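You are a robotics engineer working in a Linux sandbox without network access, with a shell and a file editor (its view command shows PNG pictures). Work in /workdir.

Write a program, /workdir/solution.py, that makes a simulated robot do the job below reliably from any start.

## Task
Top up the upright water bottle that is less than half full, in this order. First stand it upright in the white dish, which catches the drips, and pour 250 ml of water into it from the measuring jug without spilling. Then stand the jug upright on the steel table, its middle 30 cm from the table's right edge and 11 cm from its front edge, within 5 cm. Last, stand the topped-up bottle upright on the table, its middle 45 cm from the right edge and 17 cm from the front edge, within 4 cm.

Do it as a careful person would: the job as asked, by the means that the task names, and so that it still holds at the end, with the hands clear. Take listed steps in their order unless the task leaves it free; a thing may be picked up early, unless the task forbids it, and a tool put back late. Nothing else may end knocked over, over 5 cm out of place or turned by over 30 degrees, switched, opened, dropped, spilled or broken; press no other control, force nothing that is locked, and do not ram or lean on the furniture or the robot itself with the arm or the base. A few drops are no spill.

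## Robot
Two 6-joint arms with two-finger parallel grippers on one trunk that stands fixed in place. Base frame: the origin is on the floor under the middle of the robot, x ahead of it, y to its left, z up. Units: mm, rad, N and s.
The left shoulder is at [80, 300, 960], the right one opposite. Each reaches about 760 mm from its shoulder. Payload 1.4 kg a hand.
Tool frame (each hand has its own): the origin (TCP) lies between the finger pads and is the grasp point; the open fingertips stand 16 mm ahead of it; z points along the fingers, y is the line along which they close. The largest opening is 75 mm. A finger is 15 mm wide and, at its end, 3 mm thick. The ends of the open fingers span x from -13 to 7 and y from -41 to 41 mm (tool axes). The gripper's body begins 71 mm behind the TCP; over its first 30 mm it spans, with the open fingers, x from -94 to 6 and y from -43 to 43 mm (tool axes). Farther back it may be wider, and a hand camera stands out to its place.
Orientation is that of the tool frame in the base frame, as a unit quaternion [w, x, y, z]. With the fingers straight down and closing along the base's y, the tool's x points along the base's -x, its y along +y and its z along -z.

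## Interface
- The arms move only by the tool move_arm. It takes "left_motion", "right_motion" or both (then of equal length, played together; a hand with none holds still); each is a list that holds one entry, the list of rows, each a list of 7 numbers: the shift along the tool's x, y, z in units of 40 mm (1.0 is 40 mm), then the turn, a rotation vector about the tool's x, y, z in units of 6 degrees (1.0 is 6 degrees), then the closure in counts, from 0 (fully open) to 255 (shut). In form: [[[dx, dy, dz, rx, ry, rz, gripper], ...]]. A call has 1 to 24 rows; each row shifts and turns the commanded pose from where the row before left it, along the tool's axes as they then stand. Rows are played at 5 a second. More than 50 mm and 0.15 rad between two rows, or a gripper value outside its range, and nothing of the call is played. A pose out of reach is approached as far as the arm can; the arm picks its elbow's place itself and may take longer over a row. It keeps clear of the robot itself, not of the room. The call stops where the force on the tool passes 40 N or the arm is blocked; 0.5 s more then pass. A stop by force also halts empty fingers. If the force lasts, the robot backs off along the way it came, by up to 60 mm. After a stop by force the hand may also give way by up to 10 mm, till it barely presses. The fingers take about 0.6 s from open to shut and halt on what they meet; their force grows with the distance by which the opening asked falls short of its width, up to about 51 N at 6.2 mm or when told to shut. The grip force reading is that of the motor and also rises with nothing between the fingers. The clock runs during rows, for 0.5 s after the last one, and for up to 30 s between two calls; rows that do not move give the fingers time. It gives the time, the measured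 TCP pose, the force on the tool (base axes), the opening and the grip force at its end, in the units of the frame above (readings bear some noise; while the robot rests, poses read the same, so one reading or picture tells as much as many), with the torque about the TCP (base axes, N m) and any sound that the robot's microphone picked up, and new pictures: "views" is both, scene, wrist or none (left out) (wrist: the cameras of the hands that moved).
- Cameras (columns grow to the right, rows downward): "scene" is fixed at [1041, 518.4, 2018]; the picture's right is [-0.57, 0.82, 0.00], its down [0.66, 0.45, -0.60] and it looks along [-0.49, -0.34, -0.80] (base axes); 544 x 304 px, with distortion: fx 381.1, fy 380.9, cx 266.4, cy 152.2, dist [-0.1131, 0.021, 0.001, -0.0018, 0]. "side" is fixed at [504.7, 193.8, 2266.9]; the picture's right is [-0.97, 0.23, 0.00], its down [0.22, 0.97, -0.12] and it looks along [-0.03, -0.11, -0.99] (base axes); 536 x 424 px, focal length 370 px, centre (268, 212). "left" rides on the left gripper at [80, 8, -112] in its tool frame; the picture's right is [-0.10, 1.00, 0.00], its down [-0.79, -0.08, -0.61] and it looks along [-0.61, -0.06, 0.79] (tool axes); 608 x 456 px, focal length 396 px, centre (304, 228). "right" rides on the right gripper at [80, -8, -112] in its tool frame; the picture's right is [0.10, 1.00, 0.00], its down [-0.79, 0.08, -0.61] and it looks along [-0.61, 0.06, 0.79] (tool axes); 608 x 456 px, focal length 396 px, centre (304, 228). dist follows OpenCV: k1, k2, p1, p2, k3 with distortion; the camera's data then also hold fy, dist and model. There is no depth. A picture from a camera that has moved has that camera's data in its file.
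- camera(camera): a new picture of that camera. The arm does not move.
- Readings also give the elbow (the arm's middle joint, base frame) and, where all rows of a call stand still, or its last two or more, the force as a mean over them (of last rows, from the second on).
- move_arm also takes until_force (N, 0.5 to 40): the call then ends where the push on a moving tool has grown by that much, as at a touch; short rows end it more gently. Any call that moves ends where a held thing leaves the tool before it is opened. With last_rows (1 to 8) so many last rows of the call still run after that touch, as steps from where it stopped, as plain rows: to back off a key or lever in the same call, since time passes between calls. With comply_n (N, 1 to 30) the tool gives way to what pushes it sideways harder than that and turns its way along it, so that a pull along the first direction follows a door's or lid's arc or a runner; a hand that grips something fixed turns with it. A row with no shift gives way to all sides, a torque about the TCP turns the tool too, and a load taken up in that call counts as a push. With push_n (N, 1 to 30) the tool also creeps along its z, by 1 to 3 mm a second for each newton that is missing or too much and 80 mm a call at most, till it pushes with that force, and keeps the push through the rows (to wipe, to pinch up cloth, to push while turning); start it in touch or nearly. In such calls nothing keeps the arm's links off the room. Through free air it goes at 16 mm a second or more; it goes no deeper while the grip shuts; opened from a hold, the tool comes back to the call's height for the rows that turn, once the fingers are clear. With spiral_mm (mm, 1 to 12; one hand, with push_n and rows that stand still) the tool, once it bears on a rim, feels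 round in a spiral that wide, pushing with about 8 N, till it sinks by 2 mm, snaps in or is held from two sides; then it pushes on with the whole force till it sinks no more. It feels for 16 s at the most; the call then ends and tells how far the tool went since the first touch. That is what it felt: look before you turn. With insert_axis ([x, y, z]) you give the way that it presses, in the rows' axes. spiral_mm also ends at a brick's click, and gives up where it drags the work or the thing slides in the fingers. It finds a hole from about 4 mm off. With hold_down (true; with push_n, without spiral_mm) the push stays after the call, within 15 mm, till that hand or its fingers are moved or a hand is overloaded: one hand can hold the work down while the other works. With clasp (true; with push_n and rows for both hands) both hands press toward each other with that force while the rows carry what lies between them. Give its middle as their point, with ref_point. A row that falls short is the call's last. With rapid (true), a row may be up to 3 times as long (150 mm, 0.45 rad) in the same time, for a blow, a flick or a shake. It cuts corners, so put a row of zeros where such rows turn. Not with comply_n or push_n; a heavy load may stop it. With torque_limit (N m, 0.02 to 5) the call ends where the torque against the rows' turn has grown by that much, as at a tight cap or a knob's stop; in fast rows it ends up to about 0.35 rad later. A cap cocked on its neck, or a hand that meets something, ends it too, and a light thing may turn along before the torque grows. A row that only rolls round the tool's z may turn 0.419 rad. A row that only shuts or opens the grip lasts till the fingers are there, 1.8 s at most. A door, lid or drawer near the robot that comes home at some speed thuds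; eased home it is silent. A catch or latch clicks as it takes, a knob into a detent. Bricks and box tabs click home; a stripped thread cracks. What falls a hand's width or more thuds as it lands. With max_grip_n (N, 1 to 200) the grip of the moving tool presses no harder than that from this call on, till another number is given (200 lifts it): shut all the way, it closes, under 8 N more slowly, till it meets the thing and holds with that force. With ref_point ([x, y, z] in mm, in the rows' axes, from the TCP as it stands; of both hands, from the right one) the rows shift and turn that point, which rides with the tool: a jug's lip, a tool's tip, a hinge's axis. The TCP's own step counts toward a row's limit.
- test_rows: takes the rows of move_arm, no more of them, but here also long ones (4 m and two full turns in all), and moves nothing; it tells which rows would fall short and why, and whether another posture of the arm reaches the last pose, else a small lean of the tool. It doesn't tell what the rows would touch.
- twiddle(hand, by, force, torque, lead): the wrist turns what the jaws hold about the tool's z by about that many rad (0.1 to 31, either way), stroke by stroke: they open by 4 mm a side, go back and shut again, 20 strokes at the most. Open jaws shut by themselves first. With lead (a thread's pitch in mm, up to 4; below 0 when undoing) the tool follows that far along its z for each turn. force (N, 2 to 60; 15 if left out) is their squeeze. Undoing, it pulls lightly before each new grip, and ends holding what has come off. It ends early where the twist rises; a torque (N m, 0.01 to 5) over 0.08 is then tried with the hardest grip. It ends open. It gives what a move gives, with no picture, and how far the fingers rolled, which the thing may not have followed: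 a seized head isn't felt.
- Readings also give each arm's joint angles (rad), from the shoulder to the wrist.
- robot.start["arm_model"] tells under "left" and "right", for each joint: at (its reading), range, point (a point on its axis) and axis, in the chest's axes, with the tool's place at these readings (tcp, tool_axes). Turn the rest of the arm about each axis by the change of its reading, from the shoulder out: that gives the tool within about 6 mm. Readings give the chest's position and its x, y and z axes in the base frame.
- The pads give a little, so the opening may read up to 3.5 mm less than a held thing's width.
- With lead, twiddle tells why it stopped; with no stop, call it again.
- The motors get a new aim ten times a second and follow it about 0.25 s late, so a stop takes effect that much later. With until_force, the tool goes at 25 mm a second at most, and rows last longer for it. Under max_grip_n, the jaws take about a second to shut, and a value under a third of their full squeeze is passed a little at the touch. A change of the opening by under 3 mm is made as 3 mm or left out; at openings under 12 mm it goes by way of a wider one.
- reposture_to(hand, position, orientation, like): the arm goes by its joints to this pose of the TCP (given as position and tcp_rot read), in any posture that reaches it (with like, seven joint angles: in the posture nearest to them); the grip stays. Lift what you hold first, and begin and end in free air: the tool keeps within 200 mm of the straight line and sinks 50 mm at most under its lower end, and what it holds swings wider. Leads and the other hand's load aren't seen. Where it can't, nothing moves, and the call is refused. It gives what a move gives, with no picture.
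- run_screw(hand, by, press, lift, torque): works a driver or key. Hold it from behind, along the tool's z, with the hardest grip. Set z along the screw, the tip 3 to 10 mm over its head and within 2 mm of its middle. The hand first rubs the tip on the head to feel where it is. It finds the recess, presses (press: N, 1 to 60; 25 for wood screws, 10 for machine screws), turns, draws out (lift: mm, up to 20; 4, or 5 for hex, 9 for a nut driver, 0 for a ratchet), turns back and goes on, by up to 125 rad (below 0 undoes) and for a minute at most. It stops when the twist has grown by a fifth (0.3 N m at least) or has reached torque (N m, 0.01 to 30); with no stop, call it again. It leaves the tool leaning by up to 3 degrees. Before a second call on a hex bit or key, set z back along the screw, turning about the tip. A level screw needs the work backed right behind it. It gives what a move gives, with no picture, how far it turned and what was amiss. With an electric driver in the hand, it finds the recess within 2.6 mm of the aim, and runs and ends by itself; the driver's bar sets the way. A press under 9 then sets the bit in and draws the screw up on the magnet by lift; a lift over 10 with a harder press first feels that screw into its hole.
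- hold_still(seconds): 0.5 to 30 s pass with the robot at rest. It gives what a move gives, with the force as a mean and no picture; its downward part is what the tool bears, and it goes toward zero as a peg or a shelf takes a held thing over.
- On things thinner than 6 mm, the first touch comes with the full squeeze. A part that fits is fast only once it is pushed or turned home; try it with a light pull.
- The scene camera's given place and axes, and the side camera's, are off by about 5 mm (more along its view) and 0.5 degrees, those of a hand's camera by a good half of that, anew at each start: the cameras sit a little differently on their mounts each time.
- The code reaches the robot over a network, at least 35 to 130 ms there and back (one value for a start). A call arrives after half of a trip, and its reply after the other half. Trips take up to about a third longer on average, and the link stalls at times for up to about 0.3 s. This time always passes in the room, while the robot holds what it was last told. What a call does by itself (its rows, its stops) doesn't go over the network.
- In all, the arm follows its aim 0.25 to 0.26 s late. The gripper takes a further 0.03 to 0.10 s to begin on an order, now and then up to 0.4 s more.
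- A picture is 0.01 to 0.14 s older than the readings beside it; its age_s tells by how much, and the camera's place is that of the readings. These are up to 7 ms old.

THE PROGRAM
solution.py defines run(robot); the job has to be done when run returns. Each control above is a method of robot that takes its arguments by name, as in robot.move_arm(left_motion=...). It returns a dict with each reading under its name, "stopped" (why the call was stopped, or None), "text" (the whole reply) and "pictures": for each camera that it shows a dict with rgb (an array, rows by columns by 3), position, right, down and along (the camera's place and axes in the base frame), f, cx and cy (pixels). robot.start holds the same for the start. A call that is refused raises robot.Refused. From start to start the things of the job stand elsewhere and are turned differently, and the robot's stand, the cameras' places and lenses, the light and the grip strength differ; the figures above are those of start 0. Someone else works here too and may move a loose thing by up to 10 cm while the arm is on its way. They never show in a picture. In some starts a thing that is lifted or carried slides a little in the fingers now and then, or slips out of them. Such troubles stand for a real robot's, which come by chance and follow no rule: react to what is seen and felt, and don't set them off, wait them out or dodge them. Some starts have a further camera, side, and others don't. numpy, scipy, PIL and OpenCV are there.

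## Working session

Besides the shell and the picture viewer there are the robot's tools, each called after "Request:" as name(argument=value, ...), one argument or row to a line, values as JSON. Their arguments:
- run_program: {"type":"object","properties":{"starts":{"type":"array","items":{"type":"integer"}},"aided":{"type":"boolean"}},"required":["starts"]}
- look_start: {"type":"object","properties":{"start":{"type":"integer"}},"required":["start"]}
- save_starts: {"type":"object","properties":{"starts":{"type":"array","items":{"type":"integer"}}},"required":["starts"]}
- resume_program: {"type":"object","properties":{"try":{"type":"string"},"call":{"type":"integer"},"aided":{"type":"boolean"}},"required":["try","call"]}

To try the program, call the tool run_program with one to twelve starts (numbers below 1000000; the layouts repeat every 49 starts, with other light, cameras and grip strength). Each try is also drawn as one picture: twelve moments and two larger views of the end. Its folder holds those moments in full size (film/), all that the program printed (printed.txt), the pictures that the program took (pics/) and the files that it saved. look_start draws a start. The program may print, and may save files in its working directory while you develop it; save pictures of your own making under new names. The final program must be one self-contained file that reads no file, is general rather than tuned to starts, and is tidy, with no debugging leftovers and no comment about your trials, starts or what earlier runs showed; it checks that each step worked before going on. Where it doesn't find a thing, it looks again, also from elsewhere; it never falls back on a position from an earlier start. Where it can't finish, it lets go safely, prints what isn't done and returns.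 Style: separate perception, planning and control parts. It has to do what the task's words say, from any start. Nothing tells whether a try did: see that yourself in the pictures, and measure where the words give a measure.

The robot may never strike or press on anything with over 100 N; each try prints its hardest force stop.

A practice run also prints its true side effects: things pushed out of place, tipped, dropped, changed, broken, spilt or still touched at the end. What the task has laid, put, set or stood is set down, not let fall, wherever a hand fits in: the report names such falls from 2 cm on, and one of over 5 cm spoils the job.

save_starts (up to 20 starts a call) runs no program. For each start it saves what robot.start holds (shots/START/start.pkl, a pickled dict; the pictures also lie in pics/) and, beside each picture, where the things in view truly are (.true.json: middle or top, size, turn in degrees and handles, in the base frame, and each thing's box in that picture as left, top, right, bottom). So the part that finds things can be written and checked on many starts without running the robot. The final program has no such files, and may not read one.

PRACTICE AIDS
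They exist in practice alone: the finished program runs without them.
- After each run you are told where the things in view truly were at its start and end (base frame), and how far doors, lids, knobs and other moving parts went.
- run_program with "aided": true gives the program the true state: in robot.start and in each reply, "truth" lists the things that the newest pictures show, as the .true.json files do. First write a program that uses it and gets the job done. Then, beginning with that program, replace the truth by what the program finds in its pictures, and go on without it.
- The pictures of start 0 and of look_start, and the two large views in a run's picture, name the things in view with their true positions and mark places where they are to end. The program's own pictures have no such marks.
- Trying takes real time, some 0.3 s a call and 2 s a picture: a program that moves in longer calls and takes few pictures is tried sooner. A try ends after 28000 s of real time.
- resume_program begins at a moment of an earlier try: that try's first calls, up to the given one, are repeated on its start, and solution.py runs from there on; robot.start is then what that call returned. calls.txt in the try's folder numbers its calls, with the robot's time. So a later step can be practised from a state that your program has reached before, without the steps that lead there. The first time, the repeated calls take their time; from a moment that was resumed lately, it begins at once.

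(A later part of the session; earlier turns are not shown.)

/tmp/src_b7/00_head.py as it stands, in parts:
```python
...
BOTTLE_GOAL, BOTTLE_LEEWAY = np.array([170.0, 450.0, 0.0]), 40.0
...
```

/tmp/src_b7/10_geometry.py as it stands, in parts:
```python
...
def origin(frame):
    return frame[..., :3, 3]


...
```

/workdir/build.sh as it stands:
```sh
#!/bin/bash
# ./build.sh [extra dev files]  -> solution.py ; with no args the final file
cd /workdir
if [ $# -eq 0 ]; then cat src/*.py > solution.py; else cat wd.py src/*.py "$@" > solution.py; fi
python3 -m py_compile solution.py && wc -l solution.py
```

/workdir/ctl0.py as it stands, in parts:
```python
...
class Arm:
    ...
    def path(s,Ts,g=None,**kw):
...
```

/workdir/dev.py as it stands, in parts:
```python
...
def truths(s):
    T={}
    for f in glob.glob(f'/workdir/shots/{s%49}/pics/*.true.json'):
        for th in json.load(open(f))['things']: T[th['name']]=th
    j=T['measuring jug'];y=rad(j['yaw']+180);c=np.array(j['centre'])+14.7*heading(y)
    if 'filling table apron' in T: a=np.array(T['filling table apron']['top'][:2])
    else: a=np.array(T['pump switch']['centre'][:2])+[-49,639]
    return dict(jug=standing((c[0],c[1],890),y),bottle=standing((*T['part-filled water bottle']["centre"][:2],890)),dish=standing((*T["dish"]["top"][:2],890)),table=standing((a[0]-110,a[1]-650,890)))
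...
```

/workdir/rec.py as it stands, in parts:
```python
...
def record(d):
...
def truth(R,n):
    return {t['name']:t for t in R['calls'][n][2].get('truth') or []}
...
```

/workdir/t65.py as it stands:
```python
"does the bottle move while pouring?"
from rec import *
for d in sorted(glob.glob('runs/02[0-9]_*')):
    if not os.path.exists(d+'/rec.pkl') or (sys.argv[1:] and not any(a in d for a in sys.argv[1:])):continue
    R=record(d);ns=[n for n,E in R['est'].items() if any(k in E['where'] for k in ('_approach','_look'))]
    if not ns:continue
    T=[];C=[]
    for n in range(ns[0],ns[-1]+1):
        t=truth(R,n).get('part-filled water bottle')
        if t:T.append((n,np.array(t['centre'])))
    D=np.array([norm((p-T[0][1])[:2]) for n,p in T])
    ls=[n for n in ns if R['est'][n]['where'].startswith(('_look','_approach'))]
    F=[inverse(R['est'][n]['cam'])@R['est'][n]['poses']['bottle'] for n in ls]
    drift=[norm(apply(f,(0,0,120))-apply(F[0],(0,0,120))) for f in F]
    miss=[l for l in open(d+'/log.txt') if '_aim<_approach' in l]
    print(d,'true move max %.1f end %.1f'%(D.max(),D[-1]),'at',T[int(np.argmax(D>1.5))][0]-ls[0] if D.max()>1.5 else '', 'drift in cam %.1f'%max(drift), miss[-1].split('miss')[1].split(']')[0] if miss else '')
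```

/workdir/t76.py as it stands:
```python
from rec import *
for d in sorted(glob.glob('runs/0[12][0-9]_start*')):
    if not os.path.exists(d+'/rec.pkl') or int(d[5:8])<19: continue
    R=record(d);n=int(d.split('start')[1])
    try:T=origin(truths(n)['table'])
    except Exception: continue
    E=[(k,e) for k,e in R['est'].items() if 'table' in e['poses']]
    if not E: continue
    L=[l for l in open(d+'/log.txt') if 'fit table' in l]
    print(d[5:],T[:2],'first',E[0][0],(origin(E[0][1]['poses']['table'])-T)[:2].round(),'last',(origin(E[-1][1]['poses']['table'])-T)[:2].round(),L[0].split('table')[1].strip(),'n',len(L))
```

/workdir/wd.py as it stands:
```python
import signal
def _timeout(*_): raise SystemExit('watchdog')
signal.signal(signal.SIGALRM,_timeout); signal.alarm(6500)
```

```bash
cd /workdir && printf 'VARIANTS={}\nLookout.SURE["table"]=1\n' > variants.py && ./build.sh devlog.py variants.py && rm -rf /tmp/src_b8 && cp -r src /tmp/src_b8
```

```text
2399 solution.py
```

Request:
run_program(
  starts=[250,230,233,274,251,232,217,255],
  aided=true,
)

```text
start 250: the program ran to its end; ended at 286 s after 269 calls; force stops 0; side effects: none; picture: runs/025_start250/film.png
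truly, at the start (base frame, mm): part-filled water bottle middle [595.0, 133.0, 1007.0], turned 118.0 degrees; dish top [586.0, -54.0, 894.0], turned 179.0 degrees; measuring jug middle [560.0, -245.0, 962.0], turned 50.0 degrees; filling table apron top [535.0, 120.0, 890.0], turned -90.0 degrees; white plastic dish middle [586.0, -54.0, 910.0], turned 179.0 degrees
truly, at the end (base frame, mm): part-filled water bottle middle [607.0, -112.0, 1007.0], turned 84.0 degrees; dish top [576.0, -11.0, 894.0], turned -176.0 degrees; measuring jug middle [535.0, -235.0, 962.0], turned -79.0 degrees; filling table apron top [535.0, 120.0, 890.0], turned -90.0 degrees; white plastic dish middle [576.0, -11.0, 910.0], turned -176.0 degrees; plastic bottle middle [795.0, 75.0, 963.0], turned -107.0 degrees; plastic bottle middle [846.0, 11.0, 922.0], turned -109.0 degrees; plastic bottle middle [856.0, -44.0, 957.0], turned 100.0 degrees; plastic bottle middle [880.0, 215.0, 1032.0], turned -97.0 degrees; plastic bottle middle [876.0, -167.0, 900.0], turned -105.0 degrees; plastic bottle middle [930.0, 102.0, 1040.0], turned 64.0 degrees; plastic bottle middle [948.0, 84.0, 977.0], turned -117.0 degrees; plastic bottle middle [961.0, 40.0, 929.0], turned 77.0 degrees; plastic bottle middle [899.0, 175.0, 983.0], turned 79.0 degrees; plastic bottle middle [921.0, 248.0, 986.0], turned 78.0 degrees; crushed bottle middle [959.0, 158.0, 1060.0], turned 82.0 degrees
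truly, parts that move: pump switch turns from 0 (shut) to 90 (open) degrees: -0 at the start, -0 to -0 on the way, -0 at the end; right filling tap turns from 0 (shut) to 90 (open) degrees: 90 at the start, 90 to 90 on the way, 90 at the end
Done: poured 248 ml.
clock 286 real 2556

start 230: the program ran to its end; ended at 239 s after 223 calls; force stops 0; side effects: none; picture: runs/025_start230/film.png
truly, at the start (base frame, mm): part-filled water bottle middle [628.0, 125.0, 1007.0], turned 0.0 degrees; dish top [537.0, 12.0, 894.0], turned -98.0 degrees; measuring jug middle [528.0, -221.0, 962.0], turned -43.0 degrees; filling table apron top [535.0, 120.0, 890.0], turned -90.0 degrees; white plastic dish middle [537.0, 12.0, 910.0], turned -98.0 degrees
truly, at the end (base frame, mm): part-filled water bottle middle [600.0, -74.0, 1007.0], turned -24.0 degrees; dish top [537.0, 12.0, 894.0], turned -98.0 degrees; measuring jug middle [536.0, -235.0, 962.0], turned -80.0 degrees; filling table apron top [535.0, 120.0, 890.0], turned -90.0 degrees; white plastic dish middle [537.0, 12.0, 910.0], turned -98.0 degrees; pump switch middle [584.0, -519.0, 1179.0], turned to -0.0 degrees (shut 0.0, open 90.0); plastic bottle middle [795.0, 75.0, 963.0], turned -107.0 degrees; plastic bottle middle [846.0, 11.0, 922.0], turned -109.0 degrees; plastic bottle middle [856.0, -44.0, 957.0], turned 100.0 degrees; plastic bottle middle [880.0, 215.0, 1032.0], turned -97.0 degrees; plastic bottle middle [876.0, -167.0, 900.0], turned -105.0 degrees; plastic bottle middle [930.0, 102.0, 1040.0], turned 64.0 degrees; plastic bottle middle [948.0, 84.0, 977.0], turned -117.0 degrees; plastic bottle middle [961.0, 40.0, 929.0], turned 77.0 degrees; plastic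 bottle middle [899.0, 175.0, 983.0], turned 79.0 degrees; plastic bottle middle [921.0, 248.0, 986.0], turned 78.0 degrees
truly, parts that move: pump switch turns from 0 (shut) to 90 (open) degrees: -0 at the start, -0 to -0 on the way, -0 at the end; right filling tap turns from 0 (shut) to 90 (open) degrees: 90 at the start, 90 to 90 on the way, 90 at the end
Done: poured 250 ml.
clock 239 real 2357

start 233: the program ran to its end; ended at 243 s after 239 calls; force stops 0; side effects: none; picture: runs/025_start233/film.png
truly, at the start (base frame, mm): part-filled water bottle middle [628.0, 119.0, 1007.0], turned 40.0 degrees; dish top [495.0, 10.0, 894.0], turned -90.0 degrees; measuring jug middle [548.0, -183.0, 962.0], turned -133.0 degrees; filling table apron top [535.0, 120.0, 890.0], turned -90.0 degrees; white plastic dish middle [495.0, 10.0, 910.0], turned -90.0 degrees
truly, at the end (base frame, mm): part-filled water bottle middle [597.0, -74.0, 1007.0], turned 16.0 degrees; dish top [495.0, 10.0, 894.0], turned -90.0 degrees; measuring jug middle [537.0, -236.0, 962.0], turned -81.0 degrees; filling table apron top [535.0, 120.0, 890.0], turned -90.0 degrees; white plastic dish middle [495.0, 10.0, 910.0], turned -90.0 degrees; pump switch middle [584.0, -519.0, 1179.0], turned to -0.0 degrees (shut 0.0, open 90.0); plastic bottle middle [795.0, 75.0, 963.0], turned -107.0 degrees; plastic bottle middle [846.0, 11.0, 922.0], turned -109.0 degrees; plastic bottle middle [856.0, -44.0, 957.0], turned 100.0 degrees; plastic bottle middle [880.0, 215.0, 1032.0], turned -97.0 degrees
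truly, parts that move: pump switch turns from 0 (shut) to 90 (open) degrees: -0 at the start, -0 to -0 on the way, -0 at the end; right filling tap turns from 0 (shut) to 90 (open) degrees: 90 at the start, 90 to 90 on the way, 90 at the end
Done: poured 246 ml.
clock 242 real 2369

start 274: the program ran to its end; ended at 229 s after 221 calls; force stops 0; side effects: none; picture: runs/025_start274/film.png
truly, at the start (base frame, mm): part-filled water bottle middle [669.0, 160.0, 1007.0], turned 119.0 degrees; dish top [545.0, 60.0, 894.0], turned -90.0 degrees; measuring jug middle [597.0, -154.0, 962.0], turned -108.0 degrees; filling table apron top [585.0, 170.0, 890.0], turned -90.0 degrees; white plastic dish middle [545.0, 60.0, 910.0], turned -90.0 degrees; sediment filter bowl middle [664.0, -577.0, 756.0], turned -90.0 degrees; pump switch middle [634.0, -469.0, 1179.0], turned to -0.0 degrees (shut 0.0, open 90.0)
truly, at the end (base frame, mm): part-filled water bottle middle [651.0, -23.0, 1007.0], turned 97.0 degrees; dish top [545.0, 60.0, 894.0], turned -90.0 degrees; measuring jug middle [587.0, -190.0, 962.0], turned -76.0 degrees; filling table apron top [585.0, 170.0, 890.0], turned -90.0 degrees; white plastic dish middle [545.0, 60.0, 910.0], turned -90.0 degrees; pump switch middle [634.0, -469.0, 1179.0], turned to -0.0 degrees (shut 0.0, open 90.0); plastic bottle middle [845.0, 125.0, 963.0], turned -107.0 degrees; plastic bottle middle [896.0, 61.0, 922.0], turned -109.0 degrees; plastic bottle middle [906.0, 6.0, 957.0], turned 100.0 degrees
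truly, parts that move: pump switch turns from 0 (shut) to 90 (open) degrees: -0 at the start, -0 to -0 on the way, -0 at the end; right filling tap turns from 0 (shut) to 90 (open) degrees: 90 at the start, 90 to 90 on the way, 90 at the end
Done: poured 245 ml.
clock 229 real 2258

start 251: the program ran to its end; ended at 341 s after 296 calls; force stops 0; side effects: none; picture: runs/025_start251/film.png
truly, at the start (base frame, mm): part-filled water bottle middle [706.0, 164.0, 1007.0], turned -64.0 degrees; dish top [685.0, 37.0, 894.0], turned -2.0 degrees; measuring jug middle [679.0, -208.0, 962.0], turned 122.0 degrees; filling table apron top [635.0, 170.0, 890.0], turned -90.0 degrees; white plastic dish middle [685.0, 37.0, 910.0], turned -2.0 degrees; pump switch middle [684.0, -469.0, 1179.0], turned to -0.0 degrees (shut 0.0, open 90.0); sediment filter bowl middle [714.0, -577.0, 756.0], turned -90.0 degrees
truly, at the end (base frame, mm): part-filled water bottle middle [701.0, -35.0, 1007.0], turned -113.0 degrees; dish top [666.0, 61.0, 894.0], turned -9.0 degrees; measuring jug middle [634.0, -182.0, 962.0], turned -78.0 degrees; filling table apron top [635.0, 170.0, 890.0], turned -90.0 degrees; white plastic dish middle [666.0, 61.0, 910.0], turned -9.0 degrees; pump switch middle [684.0, -469.0, 1179.0], turned to -0.0 degrees (shut 0.0, open 90.0); plastic bottle middle [895.0, 125.0, 963.0], turned -107.0 degrees; plastic bottle middle [946.0, 61.0, 922.0], turned -109.0 degrees; plastic bottle middle [980.0, 265.0, 1032.0], turned -97.0 degrees; plastic bottle middle [956.0, 6.0, 957.0], turned 100.0 degrees; plastic bottle middle [1030.0, 152.0, 1040.0], turned 64.0 degrees; plastic bottle middle [1048.0, 134.0, 977.0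], turned -117.0 degrees; plastic bottle middle [976.0, -117.0, 900.0], turned -105.0 degrees; plastic bottle middle [999.0, 225.0, 983.0], turned 79.0 degrees; plastic bottle middle [1061.0, 90.0, 929.0], turned 77.0 degrees; plastic bottle middle [1021.0, 298.0, 986.0], turned 78.0 degrees
truly, parts that move: pump switch turns from 0 (shut) to 90 (open) degrees: -0 at the start, -0 to -0 on the way, -0 at the end; right filling tap turns from 0 (shut) to 90 (open) degrees: 90 at the start, 90 to 90 on the way, 90 at the end
Done: poured 253 ml.
clock 341 real 2840

start 232: the program ran to its end; ended at 286 s after 264 calls; force stops 0; side effects: none; picture: runs/025_start232/film.png
truly, at the start (base frame, mm): part-filled water bottle middle [567.0, 187.0, 1007.0], turned -57.0 degrees; dish top [630.0, 38.0, 894.0], turned 91.0 degrees; measuring jug middle [692.0, -200.0, 962.0], turned -95.0 degrees; filling table apron top [585.0, 170.0, 890.0], turned -90.0 degrees; white plastic dish middle [630.0, 38.0, 910.0], turned 91.0 degrees; sediment filter bowl middle [664.0, -577.0, 756.0], turned -90.0 degrees
truly, at the end (base frame, mm): part-filled water bottle middle [653.0, -31.0, 1007.0], turned -81.0 degrees; dish top [619.0, 72.0, 894.0], turned 94.0 degrees; measuring jug middle [586.0, -186.0, 962.0], turned -77.0 degrees; filling table apron top [585.0, 170.0, 890.0], turned -90.0 degrees; white plastic dish middle [619.0, 72.0, 910.0], turned 94.0 degrees; plastic bottle middle [845.0, 125.0, 963.0], turned -107.0 degrees; plastic bottle middle [896.0, 61.0, 922.0], turned -109.0 degrees; plastic bottle middle [930.0, 265.0, 1032.0], turned -97.0 degrees; plastic bottle middle [906.0, 6.0, 957.0], turned 100.0 degrees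; plastic bottle middle [980.0, 152.0, 1040.0], turned 64.0 degrees; plastic bottle middle [926.0, -117.0, 900.0], turned -105.0 degrees; plastic bottle middle [998.0, 134.0, 977.0], turned -117.0 degrees; plastic bottle middle [949.0, 225.0, 983.0], turned 79.0 degrees; plastic bottle middle [1011.0, 90.0, 929.0], turned 77.0 degrees; plastic bottle middle [971.0, 298.0, 986.0], turned 78.0 degrees; water bottle middle [913.0, -392.0, 957.0], turned -8.0 degrees
truly, parts that move: pump switch turns from 0 (shut) to 90 (open) degrees: -0 at the start, -0 to -0 on the way, -0 at the end; right filling tap turns from 0 (shut) to 90 (open) degrees: 90 at the start, 90 to 90 on the way, 90 at the end
Done: poured 250 ml.
clock 286 real 2588

start 217: the program ran to its end; ended at 354 s after 297 calls; force stops 0; side effects: none; picture: runs/025_start217/film.png
truly, at the start (base frame, mm): part-filled water bottle middle [541.0, 88.0, 1007.0], turned 112.0 degrees; dish top [553.0, -40.0, 894.0], turned -86.0 degrees; measuring jug middle [527.0, -339.0, 962.0], turned -64.0 degrees; filling table apron top [535.0, 70.0, 890.0], turned -90.0 degrees; white plastic dish middle [553.0, -40.0, 910.0], turned -86.0 degrees
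truly, at the end (base frame, mm): part-filled water bottle middle [604.0, -134.0, 1007.0], turned 90.0 degrees; dish top [553.0, -40.0, 894.0], turned -86.0 degrees; measuring jug middle [535.0, -282.0, 962.0], turned -86.0 degrees; filling table apron top [535.0, 70.0, 890.0], turned -90.0 degrees; white plastic dish middle [553.0, -40.0, 910.0], turned -86.0 degrees; pump switch middle [584.0, -569.0, 1179.0], turned to -0.0 degrees (shut 0.0, open 90.0); plastic bottle middle [795.0, 25.0, 963.0], turned -107.0 degrees; plastic bottle middle [846.0, -39.0, 922.0], turned -109.0 degrees; plastic bottle middle [856.0, -94.0, 957.0], turned 100.0 degrees; plastic bottle middle [880.0, 165.0, 1032.0], turned -97.0 degrees; plastic bottle middle [930.0, 52.0, 1040.0], turned 64.0 degrees; plastic bottle middle [876.0, -217.0, 900.0], turned -105.0 degrees; plastic bottle middle [948.0, 34.0, 977.0], turned -117.0 degrees; plastic bottle middle [961.0, -10.0, 929.0], turned 77.0 degrees; plastic bottle middle [899.0, 125.0, 983.0], turned 79.0 degrees; plastic bottle middle [921.0, 198.0, 986.0], turned 78.0 degrees
truly, parts that move: pump switch turns from 0 (shut) to 90 (open) degrees: -0 at the start, -0 to -0 on the way, -0 at the end; right filling tap turns from 0 (shut) to 90 (open) degrees: 90 at the start, 90 to 90 on the way, 90 at the end
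Setback: the load has slid in the right hand
Setback: the load has slid in the right hand
Done: poured 248 ml.
clock 354 real 3070

start 255: the program ran to its end; ended at 246 s after 262 calls; force stops 0; side effects: none; picture: runs/025_start255/film.png
truly, at the start (base frame, mm): part-filled water bottle middle [554.0, 124.0, 1007.0], turned -1.0 degrees; dish top [479.0, 2.0, 894.0], turned 99.0 degrees; measuring jug middle [507.0, -207.0, 962.0], turned -52.0 degrees; filling table apron top [535.0, 120.0, 890.0], turned -90.0 degrees; white plastic dish middle [479.0, 2.0, 910.0], turned 99.0 degrees
truly, at the end (base frame, mm): part-filled water bottle middle [602.0, -74.0, 1007.0], turned -31.0 degrees; dish top [479.0, 2.0, 894.0], turned 99.0 degrees; measuring jug middle [535.0, -235.0, 962.0], turned -81.0 degrees; filling table apron top [535.0, 120.0, 890.0], turned -90.0 degrees; white plastic dish middle [479.0, 2.0, 910.0], turned 99.0 degrees; pump switch middle [584.0, -519.0, 1179.0], turned to -0.0 degrees (shut 0.0, open 90.0); plastic bottle middle [795.0, 75.0, 963.0], turned -107.0 degrees; plastic bottle middle [846.0, 11.0, 922.0], turned -109.0 degrees; water bottle middle [863.0, -442.0, 957.0], turned -8.0 degrees; bottle cap middle [846.0, -314.0, 847.0], turned -90.0 degrees; bottle cap middle [845.0, -278.0, 847.0], turned -90.0 degrees
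truly, parts that move: pump switch turns from 0 (shut) to 90 (open) degrees: -0 at the start, -0 to -0 on the way, -0 at the end; right filling tap turns from 0 (shut) to 90 (open) degrees: 90 at the start, 90 to 90 on the way, 90 at the end
Done: poured 245 ml.
clock 246 real 2607
```

```bash
cd /workdir && export OMP_NUM_THREADS=1 OPENBLAS_NUM_THREADS=1 && cat > places.py <<'E'
# end places against goals, from pasted numbers: start ax ay bx by jx jy dish0 dish1
import numpy as np,sys
for l in sys.stdin:
    n,ax,ay,bx,by,jx,jy,d0,d1,e0,e1=map(float,l.split())
    print(int(n),'bottle',np.hypot(bx-ax-60,by-ay+200).round(),(bx-ax-60,by-ay+200),'jug',np.hypot(jx-ax,jy-ay+350).round(),'dish',np.hypot(d0-e0,d1-e1).round())
E
python3 places.py <<'E'
250 535 120 607 -112 535 -235 586 -54 576 -11
230 535 120 600 -74 536 -235 537 12 537 12
233 535 120 597 -74 537 -236 495 10 495 10
274 585 170 651 -23 587 -190 545 60 545 60
251 635 170 701 -35 634 -182 685 37 666 61
232 585 170 653 -31 586 -186 630 38 619 72
217 535 70 604 -134 535 -282 553 -40 553 -40
255 535 120 602 -74 535 -235 479 2 479 2
E
timeout 100 python3 t76.py | grep ^025; for d in runs/025_*; do echo $d; grep -m8 -E "FIND_|fit table" $d/log.txt | cut -c1-80 | tr '\n' ';'; echo; done; timeout 400 python3 t65.py 025_
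```

```text
250 bottle 34.0 (12.0, -32.0) jug 5.0 dish 44.0
230 bottle 8.0 (5.0, 6.0) jug 5.0 dish 0.0
233 bottle 6.0 (2.0, 6.0) jug 6.0 dish 0.0
274 bottle 9.0 (6.0, 7.0) jug 10.0 dish 0.0
251 bottle 8.0 (6.0, -5.0) jug 2.0 dish 31.0
232 bottle 8.0 (8.0, -1.0) jug 6.0 dish 36.0
217 bottle 10.0 (9.0, -4.0) jug 2.0 dish 0.0
255 bottle 9.0 (7.0, 6.0) jug 5.0 dish 0.0
025_start217 [ 425. -580.] first 4 [-9. -3.] last [-15.   1.] 0.53 sh1.00 su2.0 n 35
025_start230 [ 425. -530.] first 4 [ 2. -2.] last [-8.  4.] 0.49 sh0.90 su1.8 n 17
025_start232 [ 475. -480.] first 4 [-5. -7.] last [-7. -1.] 0.60 sh0.89 su3.6 n 12
025_start233 [ 425. -530.] first 4 [11.  4.] last [2. 2.] 0.58 sh0.96 su3.3 n 15
025_start250 [ 425. -530.] first 4 [2. 3.] last [-8. -1.] 0.50 sh0.97 su2.3 n 16
025_start251 [ 525. -480.] first 4 [-15.  16.] last [-1. 11.] 0.46 sh0.55 su1.7 n 11
025_start255 [ 425. -530.] first 4 [4. 1.] last [-12.   0.] 0.44 sh0.95 su2.2 n 17
025_start274 [ 475. -480.] first 4 [1. 0.] last [-12.  -1.] 0.56 sh0.82 su0.9 n 17
runs/025_start217
  2    3.9    12s FIND_TABLE;  4    8.3    33s      fit table 0.53 sh1.00 su2.0;  4    8.3    33s FIND_TABLE;  7   20.8    70s      fit table 0.55 sh0.80 su4.8;  7   20.8    70s FIND_THINGS;  9   25.7    85s      fit table 0.90 sh0.14 su0.3; 11   32.5   117s      fit table 0.45 sh0.26 su0.7; 13   38.0   136s      fit table 0.73 sh0.27 su0.7;
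runs/025_start230
  2    3.8    11s FIND_TABLE;  4    8.6    29s      fit table 0.49 sh0.90 su1.8;  4    8.6    29s FIND_TABLE;  6   13.4    48s      fit table 0.51 sh0.93 su2.8;  6   13.4    48s FIND_THINGS;  8   18.0    62s      fit table 0.62 sh0.31 su1.5; 10   23.6    88s      fit table 0.68 sh0.26 su0.1; 12   30.4   111s      fit table 0.69 sh0.16 su0.5;
runs/025_start232
  2    3.6    10s FIND_TABLE;  4    8.8    32s      fit table 0.60 sh0.89 su3.6;  4    8.8    32s FIND_TABLE;  6   13.7    48s      fit table 0.55 sh0.93 su2.0;  6   13.7    48s FIND_THINGS;  8   18.2    61s      fit table 0.67 sh0.31 su1.2; 10   23.9    83s      fit table 0.71 sh0.21 su0.4; 12   32.3   111s      fit table 0.74 sh0.22 su1.1;
runs/025_start233
  2    3.6    10s FIND_TABLE;  4    8.4    29s      fit table 0.58 sh0.96 su3.3;  4    8.4    29s FIND_TABLE;  6   14.0    50s      fit table 0.53 sh0.92 su2.8;  6   14.0    50s FIND_THINGS;  8   18.7    64s      fit table 0.67 sh0.31 su1.5; 10   24.0    87s      fit table 0.89 sh0.15 su0.4; 12   30.5   111s      fit table 0.48 sh0.23 su1.3;
runs/025_start250
  2    3.7    11s FIND_TABLE;  4    8.6    29s      fit table 0.50 sh0.97 su2.3;  4    8.6    29s FIND_TABLE;  6   13.9    49s      fit table 0.56 sh0.89 su1.8;  6   13.9    49s FIND_THINGS;  8   20.1    67s      fit table 0.66 sh0.28 su1.0; 10   25.0    87s      fit table 0.75 sh0.26 su0.1; 12   32.1   118s      fit table 0.85 sh0.12 su0.7;
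runs/025_start251
  2    3.6     9s FIND_TABLE;  4    8.4    29s      fit table 0.46 sh0.55 su1.7;  4    8.4    29s FIND_TABLE;  6   13.2    45s      fit table 0.66 sh0.99 su4.0;  6   13.2    45s FIND_THINGS;  8   19.4    62s      fit table 0.59 sh0.31 su1.5; 10   24.8    82s      fit table 0.69 sh0.27 su0.4; 12   32.1   107s      fit table 0.85 sh0.13 su0.5;
runs/025_start255
  2    3.6    11s FIND_TABLE;  4    8.4    31s      fit table 0.44 sh0.95 su2.2;  4    8.4    31s FIND_TABLE;  6   13.2    49s      fit table 0.46 sh0.93 su5.5;  6   13.2    49s FIND_THINGS;  8   17.9    63s      fit table 0.55 sh0.32 su1.9; 10   23.7    87s      fit table 0.67 sh0.27 su0.4; 12   30.7   114s      fit table 0.86 sh0.12 su0.3;
runs/025_start274
  2    3.7    11s FIND_TABLE;  4    9.2    30s      fit table 0.56 sh0.82 su0.9;  4    9.2    30s FIND_TABLE;  6   14.2    49s      fit table 0.51 sh0.90 su2.3;  6   14.2    49s FIND_THINGS;  8   18.7    62s      fit table 0.62 sh0.31 su1.3; 10   24.1    83s      fit table 0.76 sh0.26 su0.8; 12   30.5   105s      fit table 0.85 sh0.12 su0.5;
runs/025_start217 true move max 0.0 end 0.0 at  drift in cam 1.8 
runs/025_start230 true move max 0.0 end 0.0 at  drift in cam 3.1 
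runs/025_start232 true move max 0.0 end 0.0 at  drift in cam 1.7 
runs/025_start233 true move max 0.0 end 0.0 at  drift in cam 3.0 
runs/025_start250 true move max 0.0 end 0.0 at  drift in cam 2.3 
runs/025_start251 true move max 0.0 end 0.0 at  drift in cam 1.0 
runs/025_start255 true move max 0.0 end 0.0 at  drift in cam 2.4 
runs/025_start274 true move max 0.0 end 0.0 at  drift in cam 4.7 
```

```bash
cd /workdir && grep -n -B14 -A22 "RAISED" runs/025_start217/log.txt | grep -v "fit " | cut -c1-230
```

```text
73- 39   84.3   332s   pic l look<_sight<take<take_jug dish[539. -40. 890.] err[-14.  -0.  -0.] bottle[539. -42. 894.] err[-10.  -3.   0.] jug[ 507. -326.  890.] err[-13.  -0.  -0.] dyaw-0 lv73
74- 40   84.3   338s   pic r glance<_sight<take<take_jug dish[539. -40. 890.] err[-14.  -0.  -0.] bottle[539. -42. 894.] err[-10.  -3.   0.] jug[ 507. -326.  890.] err[-13.  -0.  -0.] dyaw-0 lv73
75- 41   84.3   354s   r 6 move<take<take_jug<g miss[-5. -2. -3.] dq[-0.5 -0.6  0.9  0.6 -0.3 -0.9] w43.0 g0.2 F[-6.  1.  0.] W0.0 lead4 
78- 42   87.2   357s   pic l look<_sight<take<take_jug dish[539. -40. 890.] err[-14.  -0.  -0.] bottle[539. -42. 894.] err[-10.  -3.   0.] jug[ 508. -326.  890.] err[-16.  -1.  -0.] dyaw-4 lv73
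80- 43   87.2   365s   pic r glance<_sight<take<take_jug dish[539. -40. 890.] err[-14.  -0.  -0.] bottle[539. -42. 894.] err[-10.  -3.   0.] jug[ 508. -326.  890.] err[-16.  -1.  -0.] dyaw-4 lv73
81- 44   87.2   373s   r 2 move<take<take_jug<g miss[-0. -1. -3.] dq[-0.1  0.2  0.4 -0.4  0.4  0.6] w43.0 g0.0 F[-6.  1. -1.] W0.0 lead6 
82- 45   89.1   380s   r 1 settle<take<take_jug<g miss[ 1. -0. -2.] dq[ 0.1  0.2 -0.1  0.   0.4  0.3] w43.0 g0.1 F[-7.  1. -1.] W0.0 lead6 
83- 46   90.0   396s   r 5 take<take_jug<g<attempt miss[ 1.  3. -0.] dq[ 0.2  0.3 -0.5  0.4 -0.7 -0.5] w9.8 g58.6 F[-4.  1.  0.] W0.0 lead6 
84- 47   92.0   401s   r rep lift<take_jug<g<attempt miss[1. 3. 2.] dq[ 0.2  0.2 -0.6  0.4 -0.7 -0.3] w9.8 g57.9 F[-8.  3. -4.] W7.3 lead46 
85- 48   92.9   409s   r rep lift<take_jug<g<attempt miss[2. 2. 2.] dq[ 0.1  0.4 -0.7 -0.1 -0.8  0.2] w9.8 g58.3 F[-3.  1. -3.] W7.3 lead46 
86- 49   93.7   417s   r rep move<lead<lift<take_jug miss[  4.   6. -21.] dq[ 0.4  2.9  1.4 -4.4 -1.3  2.2] w14.5 g0.7 F[ 1. -0. -7.] W7.3 lead46 
87: 49   94.6   417s RAISED Setback('the load has slid in the right hand') _done<_reposture<follow<move<lead<lift<take_jug<g
88- 49   94.6   417s FREE_HANDS
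89- 50   94.6   425s   r rep free<attempt<<genexpr><free_hands miss[ 1.  1. -1.] dq[ 0.3  0.   0.   0.1  0.5 -0.1] w9.8 g57.2 F[ -4.   3. -11.] W7.3 lead44 
90- 51   95.5   433s   r rep move<lead<free<attempt miss[  4.   1. -10.] dq[ 0.3  1.5 -0.2 -0.5  0.2  0.1] w9.8 g58.0 F[-2.  1. -9.] W7.3 lead45 
91- 52   96.4   439s   r rep move<lead<carry<free miss[ 7.  4. -9.] dq[ 0.7  2.1 -1.2 -0.3 -0.1  0.1] w9.8 g57.9 F[ 5. -2. -8.] W7.3 lead46 
92- 53   97.2   446s   r rep settle<carry<free<attempt miss[2. 2. 1.] dq[ 0.3  0.3 -0.4 -0.1  0.1  0. ] w9.8 g58.3 F[ 4. -1. -6.] W7.3 lead51 
93- 54   98.1   454s   r rep move<lead<put<free miss[-0.  3. 19.] dq[ 0.3 -1.8 -2.   3.4  0.   0. ] w9.8 g58.7 F[ 2. -1. -5.] W7.3 lead50 
94- 55   99.0   460s   r rep move<lead<put<free miss[-1.  3. 13.] dq[ 0.3 -1.4 -0.4  0.8  0.   0. ] w9.8 g58.3 F[-3.  2. -5.] W7.3 lead50 
95- 56   99.9   466s   r rep move<lead<put<free miss[ 0.  2. 11.] dq[ 0.3 -1.2 -0.5  0.9  0.   0. ] w9.8 g58.2 F[ 0.  1. -5.] W7.3 lead50 
96- 57  100.7   479s   r 4 put<free<attempt<<genexpr> miss[0. 2. 4.] dq[ 0.3 -0.5  0.2 -0.1  0.1 -0.3] w9.8 g57.8 F[-6.  1. -1.] W0.0 lead0 
97- 58  102.2   491s   r 2 let_go<put<free<attempt miss[-0.  1.  4.] dq[ 0.1 -0.6  0.2 -0.   0.1 -0.3] w41.8 g0.1 F[-1. -0.  1.] W0.0 lead0 
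98- 59  104.1   502s   r 6 move<let_go<put<free miss[ 3. -3. -2.] dq[-0.   0.9 -0.4 -0.7  0.3  0.4] w41.8 g0.0 F[ 6. -2.  0.] W0.0 lead0 
99- 59  106.0   502s FIND_THINGS
100- 60  106.0   530s   r 16 travel<go<view<seek miss[-2.  0. -1.] dq[-0.1 -0.8  1.1 -0.6 -0.2  0.5] w74.8 g0.0 F[ 1. -1.  2.] W0.0 lead0 
103- 61  110.7   533s   pic r look<seek<find_things<g dish[537. -42. 890.] err[-16.  -2.  -0.] bottle[536. -43. 894.] err[-13.  -4.  -0.] jug[ 520. -319.  890.] err[-17.  -2.  -0.] dyaw-2 lv73
104- 61  110.7   533s TURN_JUG
105- 62  110.7   556s   l 6 travel<go<watch<take miss[-1.  2.  3.] dq[-0.2 -0.5  0.4 -0.2 -0.4  0.3] w75.0 g0.1 F[ 1.  1. -0.] W0.0 lead0 
106- 63  115.0   576s   r 15 travel<go<take<turn_jug miss[-3. -1. -0.] dq[-0.2 -0.8  1.2 -0.4 -0.3 -0.4] w41.8 g0.0 F[-10.   1.  -7.] W0.0 lead0 
109- 64  118.6   579s   pic l look<_sight<take<turn_jug dish[536. -41. 890.] err[-17.  -1.  -0.] bottle[536. -43. 894.] err[-13.  -4.  -0.] jug[ 521. -319.  890.] err[-16.  -2.  -0.] dyaw-0 lv73
--
135- 81  138.5   779s   r 6 move<take<take_jug<g miss[-5. -1. -3.] dq[-0.4 -0.6  0.8  0.4 -0.5 -0.3] w41.5 g0.1 F[-4.  0.  4.] W0.0 lead3 
138- 82  141.3   785s   pic l look<_sight<take<take_jug dish[535. -41. 890.] err[-18.  -1.  -0.] bottle[535. -43. 894.] err[-14.  -4.  -0.] jug[ 528. -332.  890.] err[-19.  -1.  -0.] dyaw-4 lv73
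139- 83  141.3   792s   pic r glance<_sight<take<take_jug dish[535. -41. 890.] err[-18.  -1.  -0.] bottle[535. -43. 894.] err[-14.  -4.  -0.] jug[ 528. -332.  890.] err[-19.  -1.  -0.] dyaw-4 lv73
140- 84  141.3   802s   r 2 move<take<take_jug<g miss[-2. -2. -3.] dq[-0.2  0.1  0.2  0.4  0.2 -0. ] w41.5 g0.0 F[-4.  0.  1.] W0.0 lead4 
141- 85  143.4   806s   r 1 settle<take<take_jug<g miss[-1. -1. -3.] dq[-0.   0.2  0.2  0.1  0.4 -0.1] w41.5 g0.0 F[-4. -0.  0.] W0.0 lead6 
142- 86  144.2   814s   r 1 settle<take<take_jug<g miss[-0. -1. -2.] dq[-0.   0.2 -0.   0.2  0.2  0.1] w41.5 g0.1 F[-4.  0. -1.] W0.0 lead8 
143- 87  145.1   832s   r 5 take<take_jug<g<attempt miss[ 1.  3. -0.] dq[ 0.4  0.2 -0.  -0.3 -0.2 -0.3] w9.8 g57.6 F[-3.  1.  0.] W0.0 lead8 
144- 88  147.1   840s   r rep lift<take_jug<g<attempt miss[2. 3. 2.] dq[ 0.4  0.1 -0.1 -0.3 -0.3 -0.2] w9.8 g58.4 F[-4.  2. -3.] W7.3 lead76 
145- 89  148.0   846s   r rep lift<take_jug<g<attempt miss[2. 3. 2.] dq[ 0.4  0.1 -0.1 -0.3 -0.3 -0. ] w9.8 g58.2 F[-5.  0. -5.] W7.3 lead76 
146- 90  148.8   856s   r rep lift<take_jug<g<attempt miss[2. 4. 2.] dq[ 0.5  0.1 -0.2 -0.3 -0.3  0.1] w9.8 g58.2 F[-5.  2. -4.] W7.3 lead76 
147- 91  149.7   864s   r rep lift<take_jug<g<attempt miss[2. 3. 4.] dq[ 0.2 -0.1 -0.3 -0.3 -0.3  0.3] w9.8 g57.5 F[ 1.  0. -7.] W7.3 lead76 
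148- 92  150.5   870s   r rep move<lead<lift<take_jug miss[ 8.  7. -9.] dq[ 0.5  2.8  2.  -7.5 -1.   2.9] w17.0 g1.4 F[-1. -0. -8.] W7.3 lead78 
149: 92  151.4   870s RAISED Setback('the load has slid in the right hand') _done<_reposture<follow<move<lead<lift<take_jug<g
150- 92  151.4   870s FREE_HANDS
151- 93  151.4   889s   r rep free<attempt<<genexpr><free_hands miss[ 0.  2. -1.] dq[ 0.2  0.  -0.1  0.4  0.1 -0.2] w9.8 g58.2 F[-6.  1. -8.] W7.3 lead79 
152- 94  152.2   902s   r rep move<lead<free<attempt miss[ 2.  2. -4.] dq[ 0.3  0.8  0.1 -0.7  0.   0. ] w9.8 g57.7 F[-1.  0. -9.] W7.3 lead79 
153- 95  153.1   914s   r rep move<lead<carry<free miss[  5.   6. -11.] dq[ 0.6  1.7  0.1 -1.  -0.5  0.6] w9.8 g57.6 F[ -3.   0. -12.] W7.3 lead78 
154- 96  154.0   919s   r rep settle<carry<free<attempt miss[ 1.  1. -1.] dq[ 0.1  0.2 -0.  -0.2 -0.3  0. ] w9.8 g57.5 F[ 4. -2. -9.] W7.3 lead85 
155- 97  154.9   925s   r rep move<lead<put<free miss[ 2.  1. 28.] dq[ 0.1 -2.4 -3.   3.8 -0.2  0.1] w9.8 g57.9 F[ 2. -0. -4.] W7.3 lead84 
156- 98  155.7   932s   r rep move<lead<put<free miss[ 1.  1. 14.] dq[ 0.1 -1.2 -1.1  1.1 -0.2  0.1] w9.8 g58.4 F[-3.  1. -4.] W7.3 lead84 
157- 99  156.6   938s   r rep move<lead<put<free miss[ 2.  1. 14.] dq[ 0.1 -1.1 -1.2  1.  -0.2  0.1] w9.8 g58.2 F[ 1.  1. -3.] W7.3 lead84 
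158-100  157.4   952s   r 6 put<free<attempt<<genexpr> miss[-1. -2.  5.] dq[-0.3 -0.7 -0.3  0.7 -0.1 -0.7] w9.8 g57.7 F[-5.  2. -0.] W0.0 lead0 
159-101  159.3   981s   r 2 let_go<put<free<attempt miss[-1. -2.  4.] dq[-0.3 -0.6 -0.2  0.6 -0.  -0.3] w41.8 g0.0 F[-2.  1.  2.] W0.0 lead0 
160-102  160.5  1010s   r 6 move<let_go<put<free miss[ 2. -0.  2.] dq[ 0.1  0.3 -0.5  0.   0.2  0.2] w41.8 g0.2 F[ 6. -1.  0.] W0.0 lead0 
161-102  162.3  1010s FIND_THINGS
162-103  162.3  1052s   r 19 travel<go<view<seek miss[-2. -2. -0.] dq[-0.5 -0.7  1.  -0.6 -0.5  0.1] w74.8 g0.0 F[-5. -0. -6.] W0.0 lead0 
166-104  167.6  1058s   pic r look<seek<find_things<g dish[535. -41. 890.] err[-18.  -1.  -0.] bottle[535. -43. 894.] err[-14.  -4.  -0.] jug?[ 555. -286.  890.] err[-17.  -2.  -0.] dyaw-0 lv73
167-105  167.6  1075s   l 4 travel<go<view<seek miss[1. 3. 4.] dq[-0.5 -0.3  0.  -0.1 -0.8  0.2] w75.0 g0.0 F[-8.  8. -8.] W0.0 lead0 
170-106  171.4  1079s   pic l look<seek<find_things<g dish[535. -41. 890.] err[-18.  -1.  -0.] bottle[535. -43. 894.] err[-14.  -4.  -0.] jug[ 555. -286.  890.] err[-17.  -2.   0.] dyaw-0 lv73
171-106  171.4  1079s TURN_JUG
```

```bash
cd /workdir && export OMP_NUM_THREADS=1 OPENBLAS_NUM_THREADS=1 && cat t51.py; cat > t84.py <<'E'
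from rec import *
# end: estimated and true offset of the bottle / jug from their goals
for d in sorted(glob.glob('runs/02[2-9]_start*')):
    if not os.path.exists(d+'/rec.pkl'): continue
    R=record(d);n=int(d.split('start')[1]);T=origin(truths(n)['table'])
    ks=[k for k,e in R['est'].items() if 'set_down' in e['where']]
    if not ks: continue
    E=R['est'][ks[-1]];t=origin(E['poses']['table']);tr={}
    for k in sorted(R['est']):
        if k>=ks[-1]: tr.update(truth(R,k))
    if 'part-filled water bottle' not in tr: continue
    b=np.array(tr['part-filled water bottle']['centre'])
    eb=(origin(E['poses']['bottle'])-t-BOTTLE_GOAL)[:2];tb=(b-T-BOTTLE_GOAL)[:2]
    print(d[5:],E['hand'],'est',eb.round(),'true',tb.round(),'true-est',(tb-eb).round(),'table err',(t-T)[:2].round(),'bottle err',(origin(E['poses']['bottle'])-b)[:2].round())
E
timeout 300 python3 t84.py
```

```text
"jug level before and after, by the dark line"
from rec import *
LEV=np.arange(20.,110.,.25);ARC=rad(np.arange(-70,71,2.))
def jv(z):
    zz=np.arange(0,z,.05);return (np.pi*(47.4+.0675*zz)**2).sum()*.05/1000
def level(R,n):
    E=R['est'][n];F=inverse(E['cam'])@E['poses']['jug'];P=pic(R,n);eye=origin(inverse(F));out=[]
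    if P.sees(apply(F,JUG.skin)).mean()<.8 or norm(eye[:2])>480:return
    for k in (1,0):
        A=apply(F,heading(bearing(eye)+k*np.pi+ARC)*(47.4+.0675*LEV)[:,None,None]+LEV[:,None,None]*UP)
        S=P.sample(P.pixels(A)).mean(-1);r=(np.roll(S,8,0)+np.roll(S,-8,0))/2-S
        out.append(np.median(r,1)[10:-10])
    v=np.convolve(out[0]+out[1],np.ones(3)/3,'same');return LEV[10:-10][v.argmax()]
for d in sys.argv[1:]:
    R=record('runs/'+d);a=[];b=[];lv=None
    for n,E in R['est'].items():
        if 'jug' in E['poses'] and not E['bare'] and tilt_of(E['poses']['jug'])<rad(1.0) and abs(origin(E['poses']['jug'])[2]-890)<2:
            z=level(R,n)
            if z:(a if (E['level'] or 0)<90 else b).append(z);lv=E['level']
    print(d,a,b,'lv',lv,'jug ml %.0f -> lost %.0f'%(jv(np.median(a))-jv(82.5)+625,jv(np.median(a))-jv(np.median(b))) if a and b else '')
022_start111 left est [ 4. -2.] true [1. 4.] true-est [-3.  6.] table err [ 7. -5.] bottle err [ 10. -11.]
022_start113 left est [5. 5.] true [ 6. 10.] true-est [1. 5.] table err [ 1. -0.] bottle err [ 0. -5.]
022_start114 left est [1. 1.] true [2. 6.] true-est [1. 5.] table err [5. 4.] bottle err [ 4. -1.]
022_start115 left est [3. 3.] true [ 5. 11.] true-est [2. 8.] table err [-6.  6.] bottle err [-9. -1.]
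022_start116 left est [2. 5.] true [5. 7.] true-est [3. 2.] table err [14.  4.] bottle err [11.  2.]
022_start118 left est [5. 4.] true [6. 6.] true-est [1. 2.] table err [-9.  2.] bottle err [-11.  -0.]
022_start120 left est [2. 3.] true [3. 9.] true-est [1. 6.] table err [6. 4.] bottle err [ 6. -3.]
022_start124 right est [ 2. -2.] true [4. 0.] true-est [2. 2.] table err [ 6. -0.] bottle err [ 5. -3.]
023_start174 left est [  6. -10.] true [10. -8.] true-est [4. 2.] table err [3. 4.] bottle err [-1.  2.]
023_start176 right est [ 4. -3.] true [ 5. 37.] true-est [ 1. 40.] table err [-14.  36.] bottle err [-16.  -4.]
023_start177 left est [4. 6.] true [ 6. 11.] true-est [2. 5.] table err [5. 2.] bottle err [ 3. -3.]
023_start178 left est [2. 5.] true [ 5. 11.] true-est [3. 6.] table err [-2.  9.] bottle err [-5.  3.]
023_start179 right est [-66.  78.] true [-74.  77.] true-est [-8. -1.] table err [ 0. -3.] bottle err [ 9. -2.]
023_start180 left est [5. 2.] true [6. 5.] true-est [1. 3.] table err [8. 1.] bottle err [ 6. -3.]
023_start181 left est [10. -3.] true [11.  7.] true-est [ 1. 10.] table err [-20.  25.] bottle err [-21.  15.]
023_start184 left est [ 5. -0.] true [6. 5.] true-est [1. 5.] table err [-2. 15.] bottle err [-3. 10.]
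024_start201 right est [-14. -16.] true [-71. -16.] true-est [-57.   0.] table err [-67.  -0.] bottle err [-9. -1.]
024_start210 left est [ 5. -1.] true [5. 5.] true-est [-0.  6.] table err [3. 3.] bottle err [ 3. -3.]
024_start214 left est [4. 3.] true [6. 6.] true-est [2. 3.] table err [11.  5.] bottle err [8. 2.]
024_start219 left est [5. 2.] true [6. 7.] true-est [1. 5.] table err [17.  7.] bottle err [15.  2.]
024_start224 left est [ 16. -14.] true [17. -7.] true-est [1. 7.] table err [-9. -1.] bottle err [-10.  -8.]
024_start225 left est [5. 7.] true [6. 9.] true-est [1. 2.] table err [-10.   0.] bottle err [-12.  -2.]
024_start228 left est [3. 2.] true [5. 6.] true-est [2. 4.] table err [6. 1.] bottle err [ 4. -4.]
024_start231 left est [2. 4.] true [4. 7.] true-est [2. 3.] table err [-6. -1.] bottle err [-8. -4.]
025_start217 left est [ 7. -8.] true [ 9. -4.] true-est [2. 4.] table err [-16.   1.] bottle err [-18.  -2.]
025_start230 left est [5. 3.] true [5. 6.] true-est [0. 3.] table err [-8.  3.] bottle err [-8.  0.]
025_start232 left est [ 5. -1.] true [ 8. -1.] true-est [ 3. -0.] table err [-7. -0.] bottle err [-10.   0.]
025_start233 left est [0. 3.] true [2. 6.] true-est [2. 3.] table err [2. 1.] bottle err [ 0. -2.]
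025_start250 left est [ 11. -35.] true [ 12. -32.] true-est [1. 3.] table err [-9. -1.] bottle err [-11.  -3.]
025_start251 left est [ -0. -11.] true [ 6. -5.] true-est [6. 6.] table err [-1. 11.] bottle err [-7.  5.]
025_start255 left est [5. 3.] true [7. 6.] true-est [2. 3.] table err [-11.  -0.] bottle err [-13.  -3.]
025_start274 left est [4. 4.] true [6. 7.] true-est [2. 3.] table err [-12.  -1.] bottle err [-14.  -4.]
```

```bash
cd /workdir && export OMP_NUM_THREADS=1 OPENBLAS_NUM_THREADS=1 && sed -n '/^class Layout/,$p' src/60_plan.py
```

```text
class Layout:
    """Plans where the dish stands for pouring and at the end, and where the bottle has room beside it.
    The dish is moved only where that is needed, and ends within its leeway."""
    TOUCHING = 93.0  # between the middles of the dish and the bottle
    BOTHER = 0.3  # the cost of moving the dish, which grows each time

    def __init__(self, world, handler):
        self.world, self.handler = world, handler
        self.drawn, self.moves = np.zeros(3), 0  # how far the robot itself has moved the dish, and how often

    def dish_spot(self, pouring, bottle_stays):
        """Where the dish should stand next, or None if it is best left where it is."""
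        world, dish = self.world, self.world.dish
        spots = dish.spot + disc(160, 4)
        if bottle_stays:
            costs = self._home_costs(spots) + self._gap_costs(spots, world.bottle.spot[None])[:, 0]
        else:
            costs = self._end_costs(spots, world.table.spot + BOTTLE_GOAL + disc(BOTTLE_LEEWAY, 4)).min(1)
        if pouring:
            costs += self._pouring_costs(spots)
        room = self.handler.room(self.handler.pourer, dish)
        gaps = np.min([room.distance(dish.spot + share * (spots - dish.spot) + UP * 35, table=False)
                       for share in (0.35, 0.7, 1)], 0) - 61
        costs[1:] += (self.BOTHER * 1.5 ** self.moves + apart(spots, dish.spot) / 1000 + unease(gaps, 12)
                      + self._standing_costs(spots, world.limbs.values(), 700)
                      + unease(apart(spots, world.table.spot + JUG_GOAL) - 90, 70))[1:]
        best = np.argmin(costs)
        return spots[best] * (1, 1, 0) + UP * TABLE_HEIGHT if best else None

    def bottle_spot(self):
        """The bottle's best spot at its goal; a free one nearby for as long as the dish is in the way."""
        world, bottle = self.world, self.world.bottle
        spots = world.table.spot + BOTTLE_GOAL + disc(130, 3)
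        room = self.handler.room(self.handler.pourer, bottle, world.dish)
        limbs = [bottle.holder] if bottle.holder else world.limbs.values()
        costs = (self._end_costs(world.dish.spot[None], spots)[0] + self._standing_costs(spots, limbs, 730)
                 + 2 * unease(room.distance(spots + UP * 100, table=False) - 32, 25))
        return spots[np.argmin(costs)]

    def _standing_costs(self, spots, limbs, reach):
        """For spots near the table's edge or near the end of the limbs' reach."""
        distances = np.min([apart(spots, limb.shoulder) for limb in limbs], 0)
        return unease(reach - distances, 50) + 2 * unease(spots[:, 0] - self.world.table.spot[0] - 35, 25)

    def _pouring_costs(self, spots):
        shoulder, dish = self.handler.pourer.shoulder, self.world.dish.spot + DISH.FLOOR
        ways, toward = np.arange(160, -41, -10), unit((shoulder - dish) * (1, 1, 0))
        strains = [self.handler.pouring_azimuth(dish + way * toward)[1] for way in ways]
        return 2 * np.interp(apart(spots, shoulder) + 6, apart(dish, shoulder) - ways, strains)

    def _home_costs(self, dishes):
        off = apart(dishes, self.world.dish.spot - self.drawn)
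        return np.minimum(2 * unease(DISH_LEEWAY - off, 16), 3 + off / 100) + off / 1000

    def _gap_costs(self, dishes, bottles):
        return 3 * unease(pair_distances(dishes[:, :2], bottles[:, :2]) - self.TOUCHING, 16)

    def _end_costs(self, dishes, bottles):
        """How ill the job ends if the bottle is put on each spot while the dish stands on each. The dish
        may be moved back after that."""
        ends = self.world.dish.spot - self.drawn + disc(DISH_LEEWAY, 4)
        back = 1.5 * self.BOTHER + (self._home_costs(ends)[:, None] + self._gap_costs(ends, bottles)).min(0)
        off = apart(bottles, self.world.table.spot + BOTTLE_GOAL)
        goal_costs = np.where(off < BOTTLE_LEEWAY - 6, 2.5 * unease(BOTTLE_LEEWAY - off, 22), 6) + off / 200
        return goal_costs + self._gap_costs(dishes, bottles) + np.minimum(self._home_costs(dishes)[:, None], back)
```

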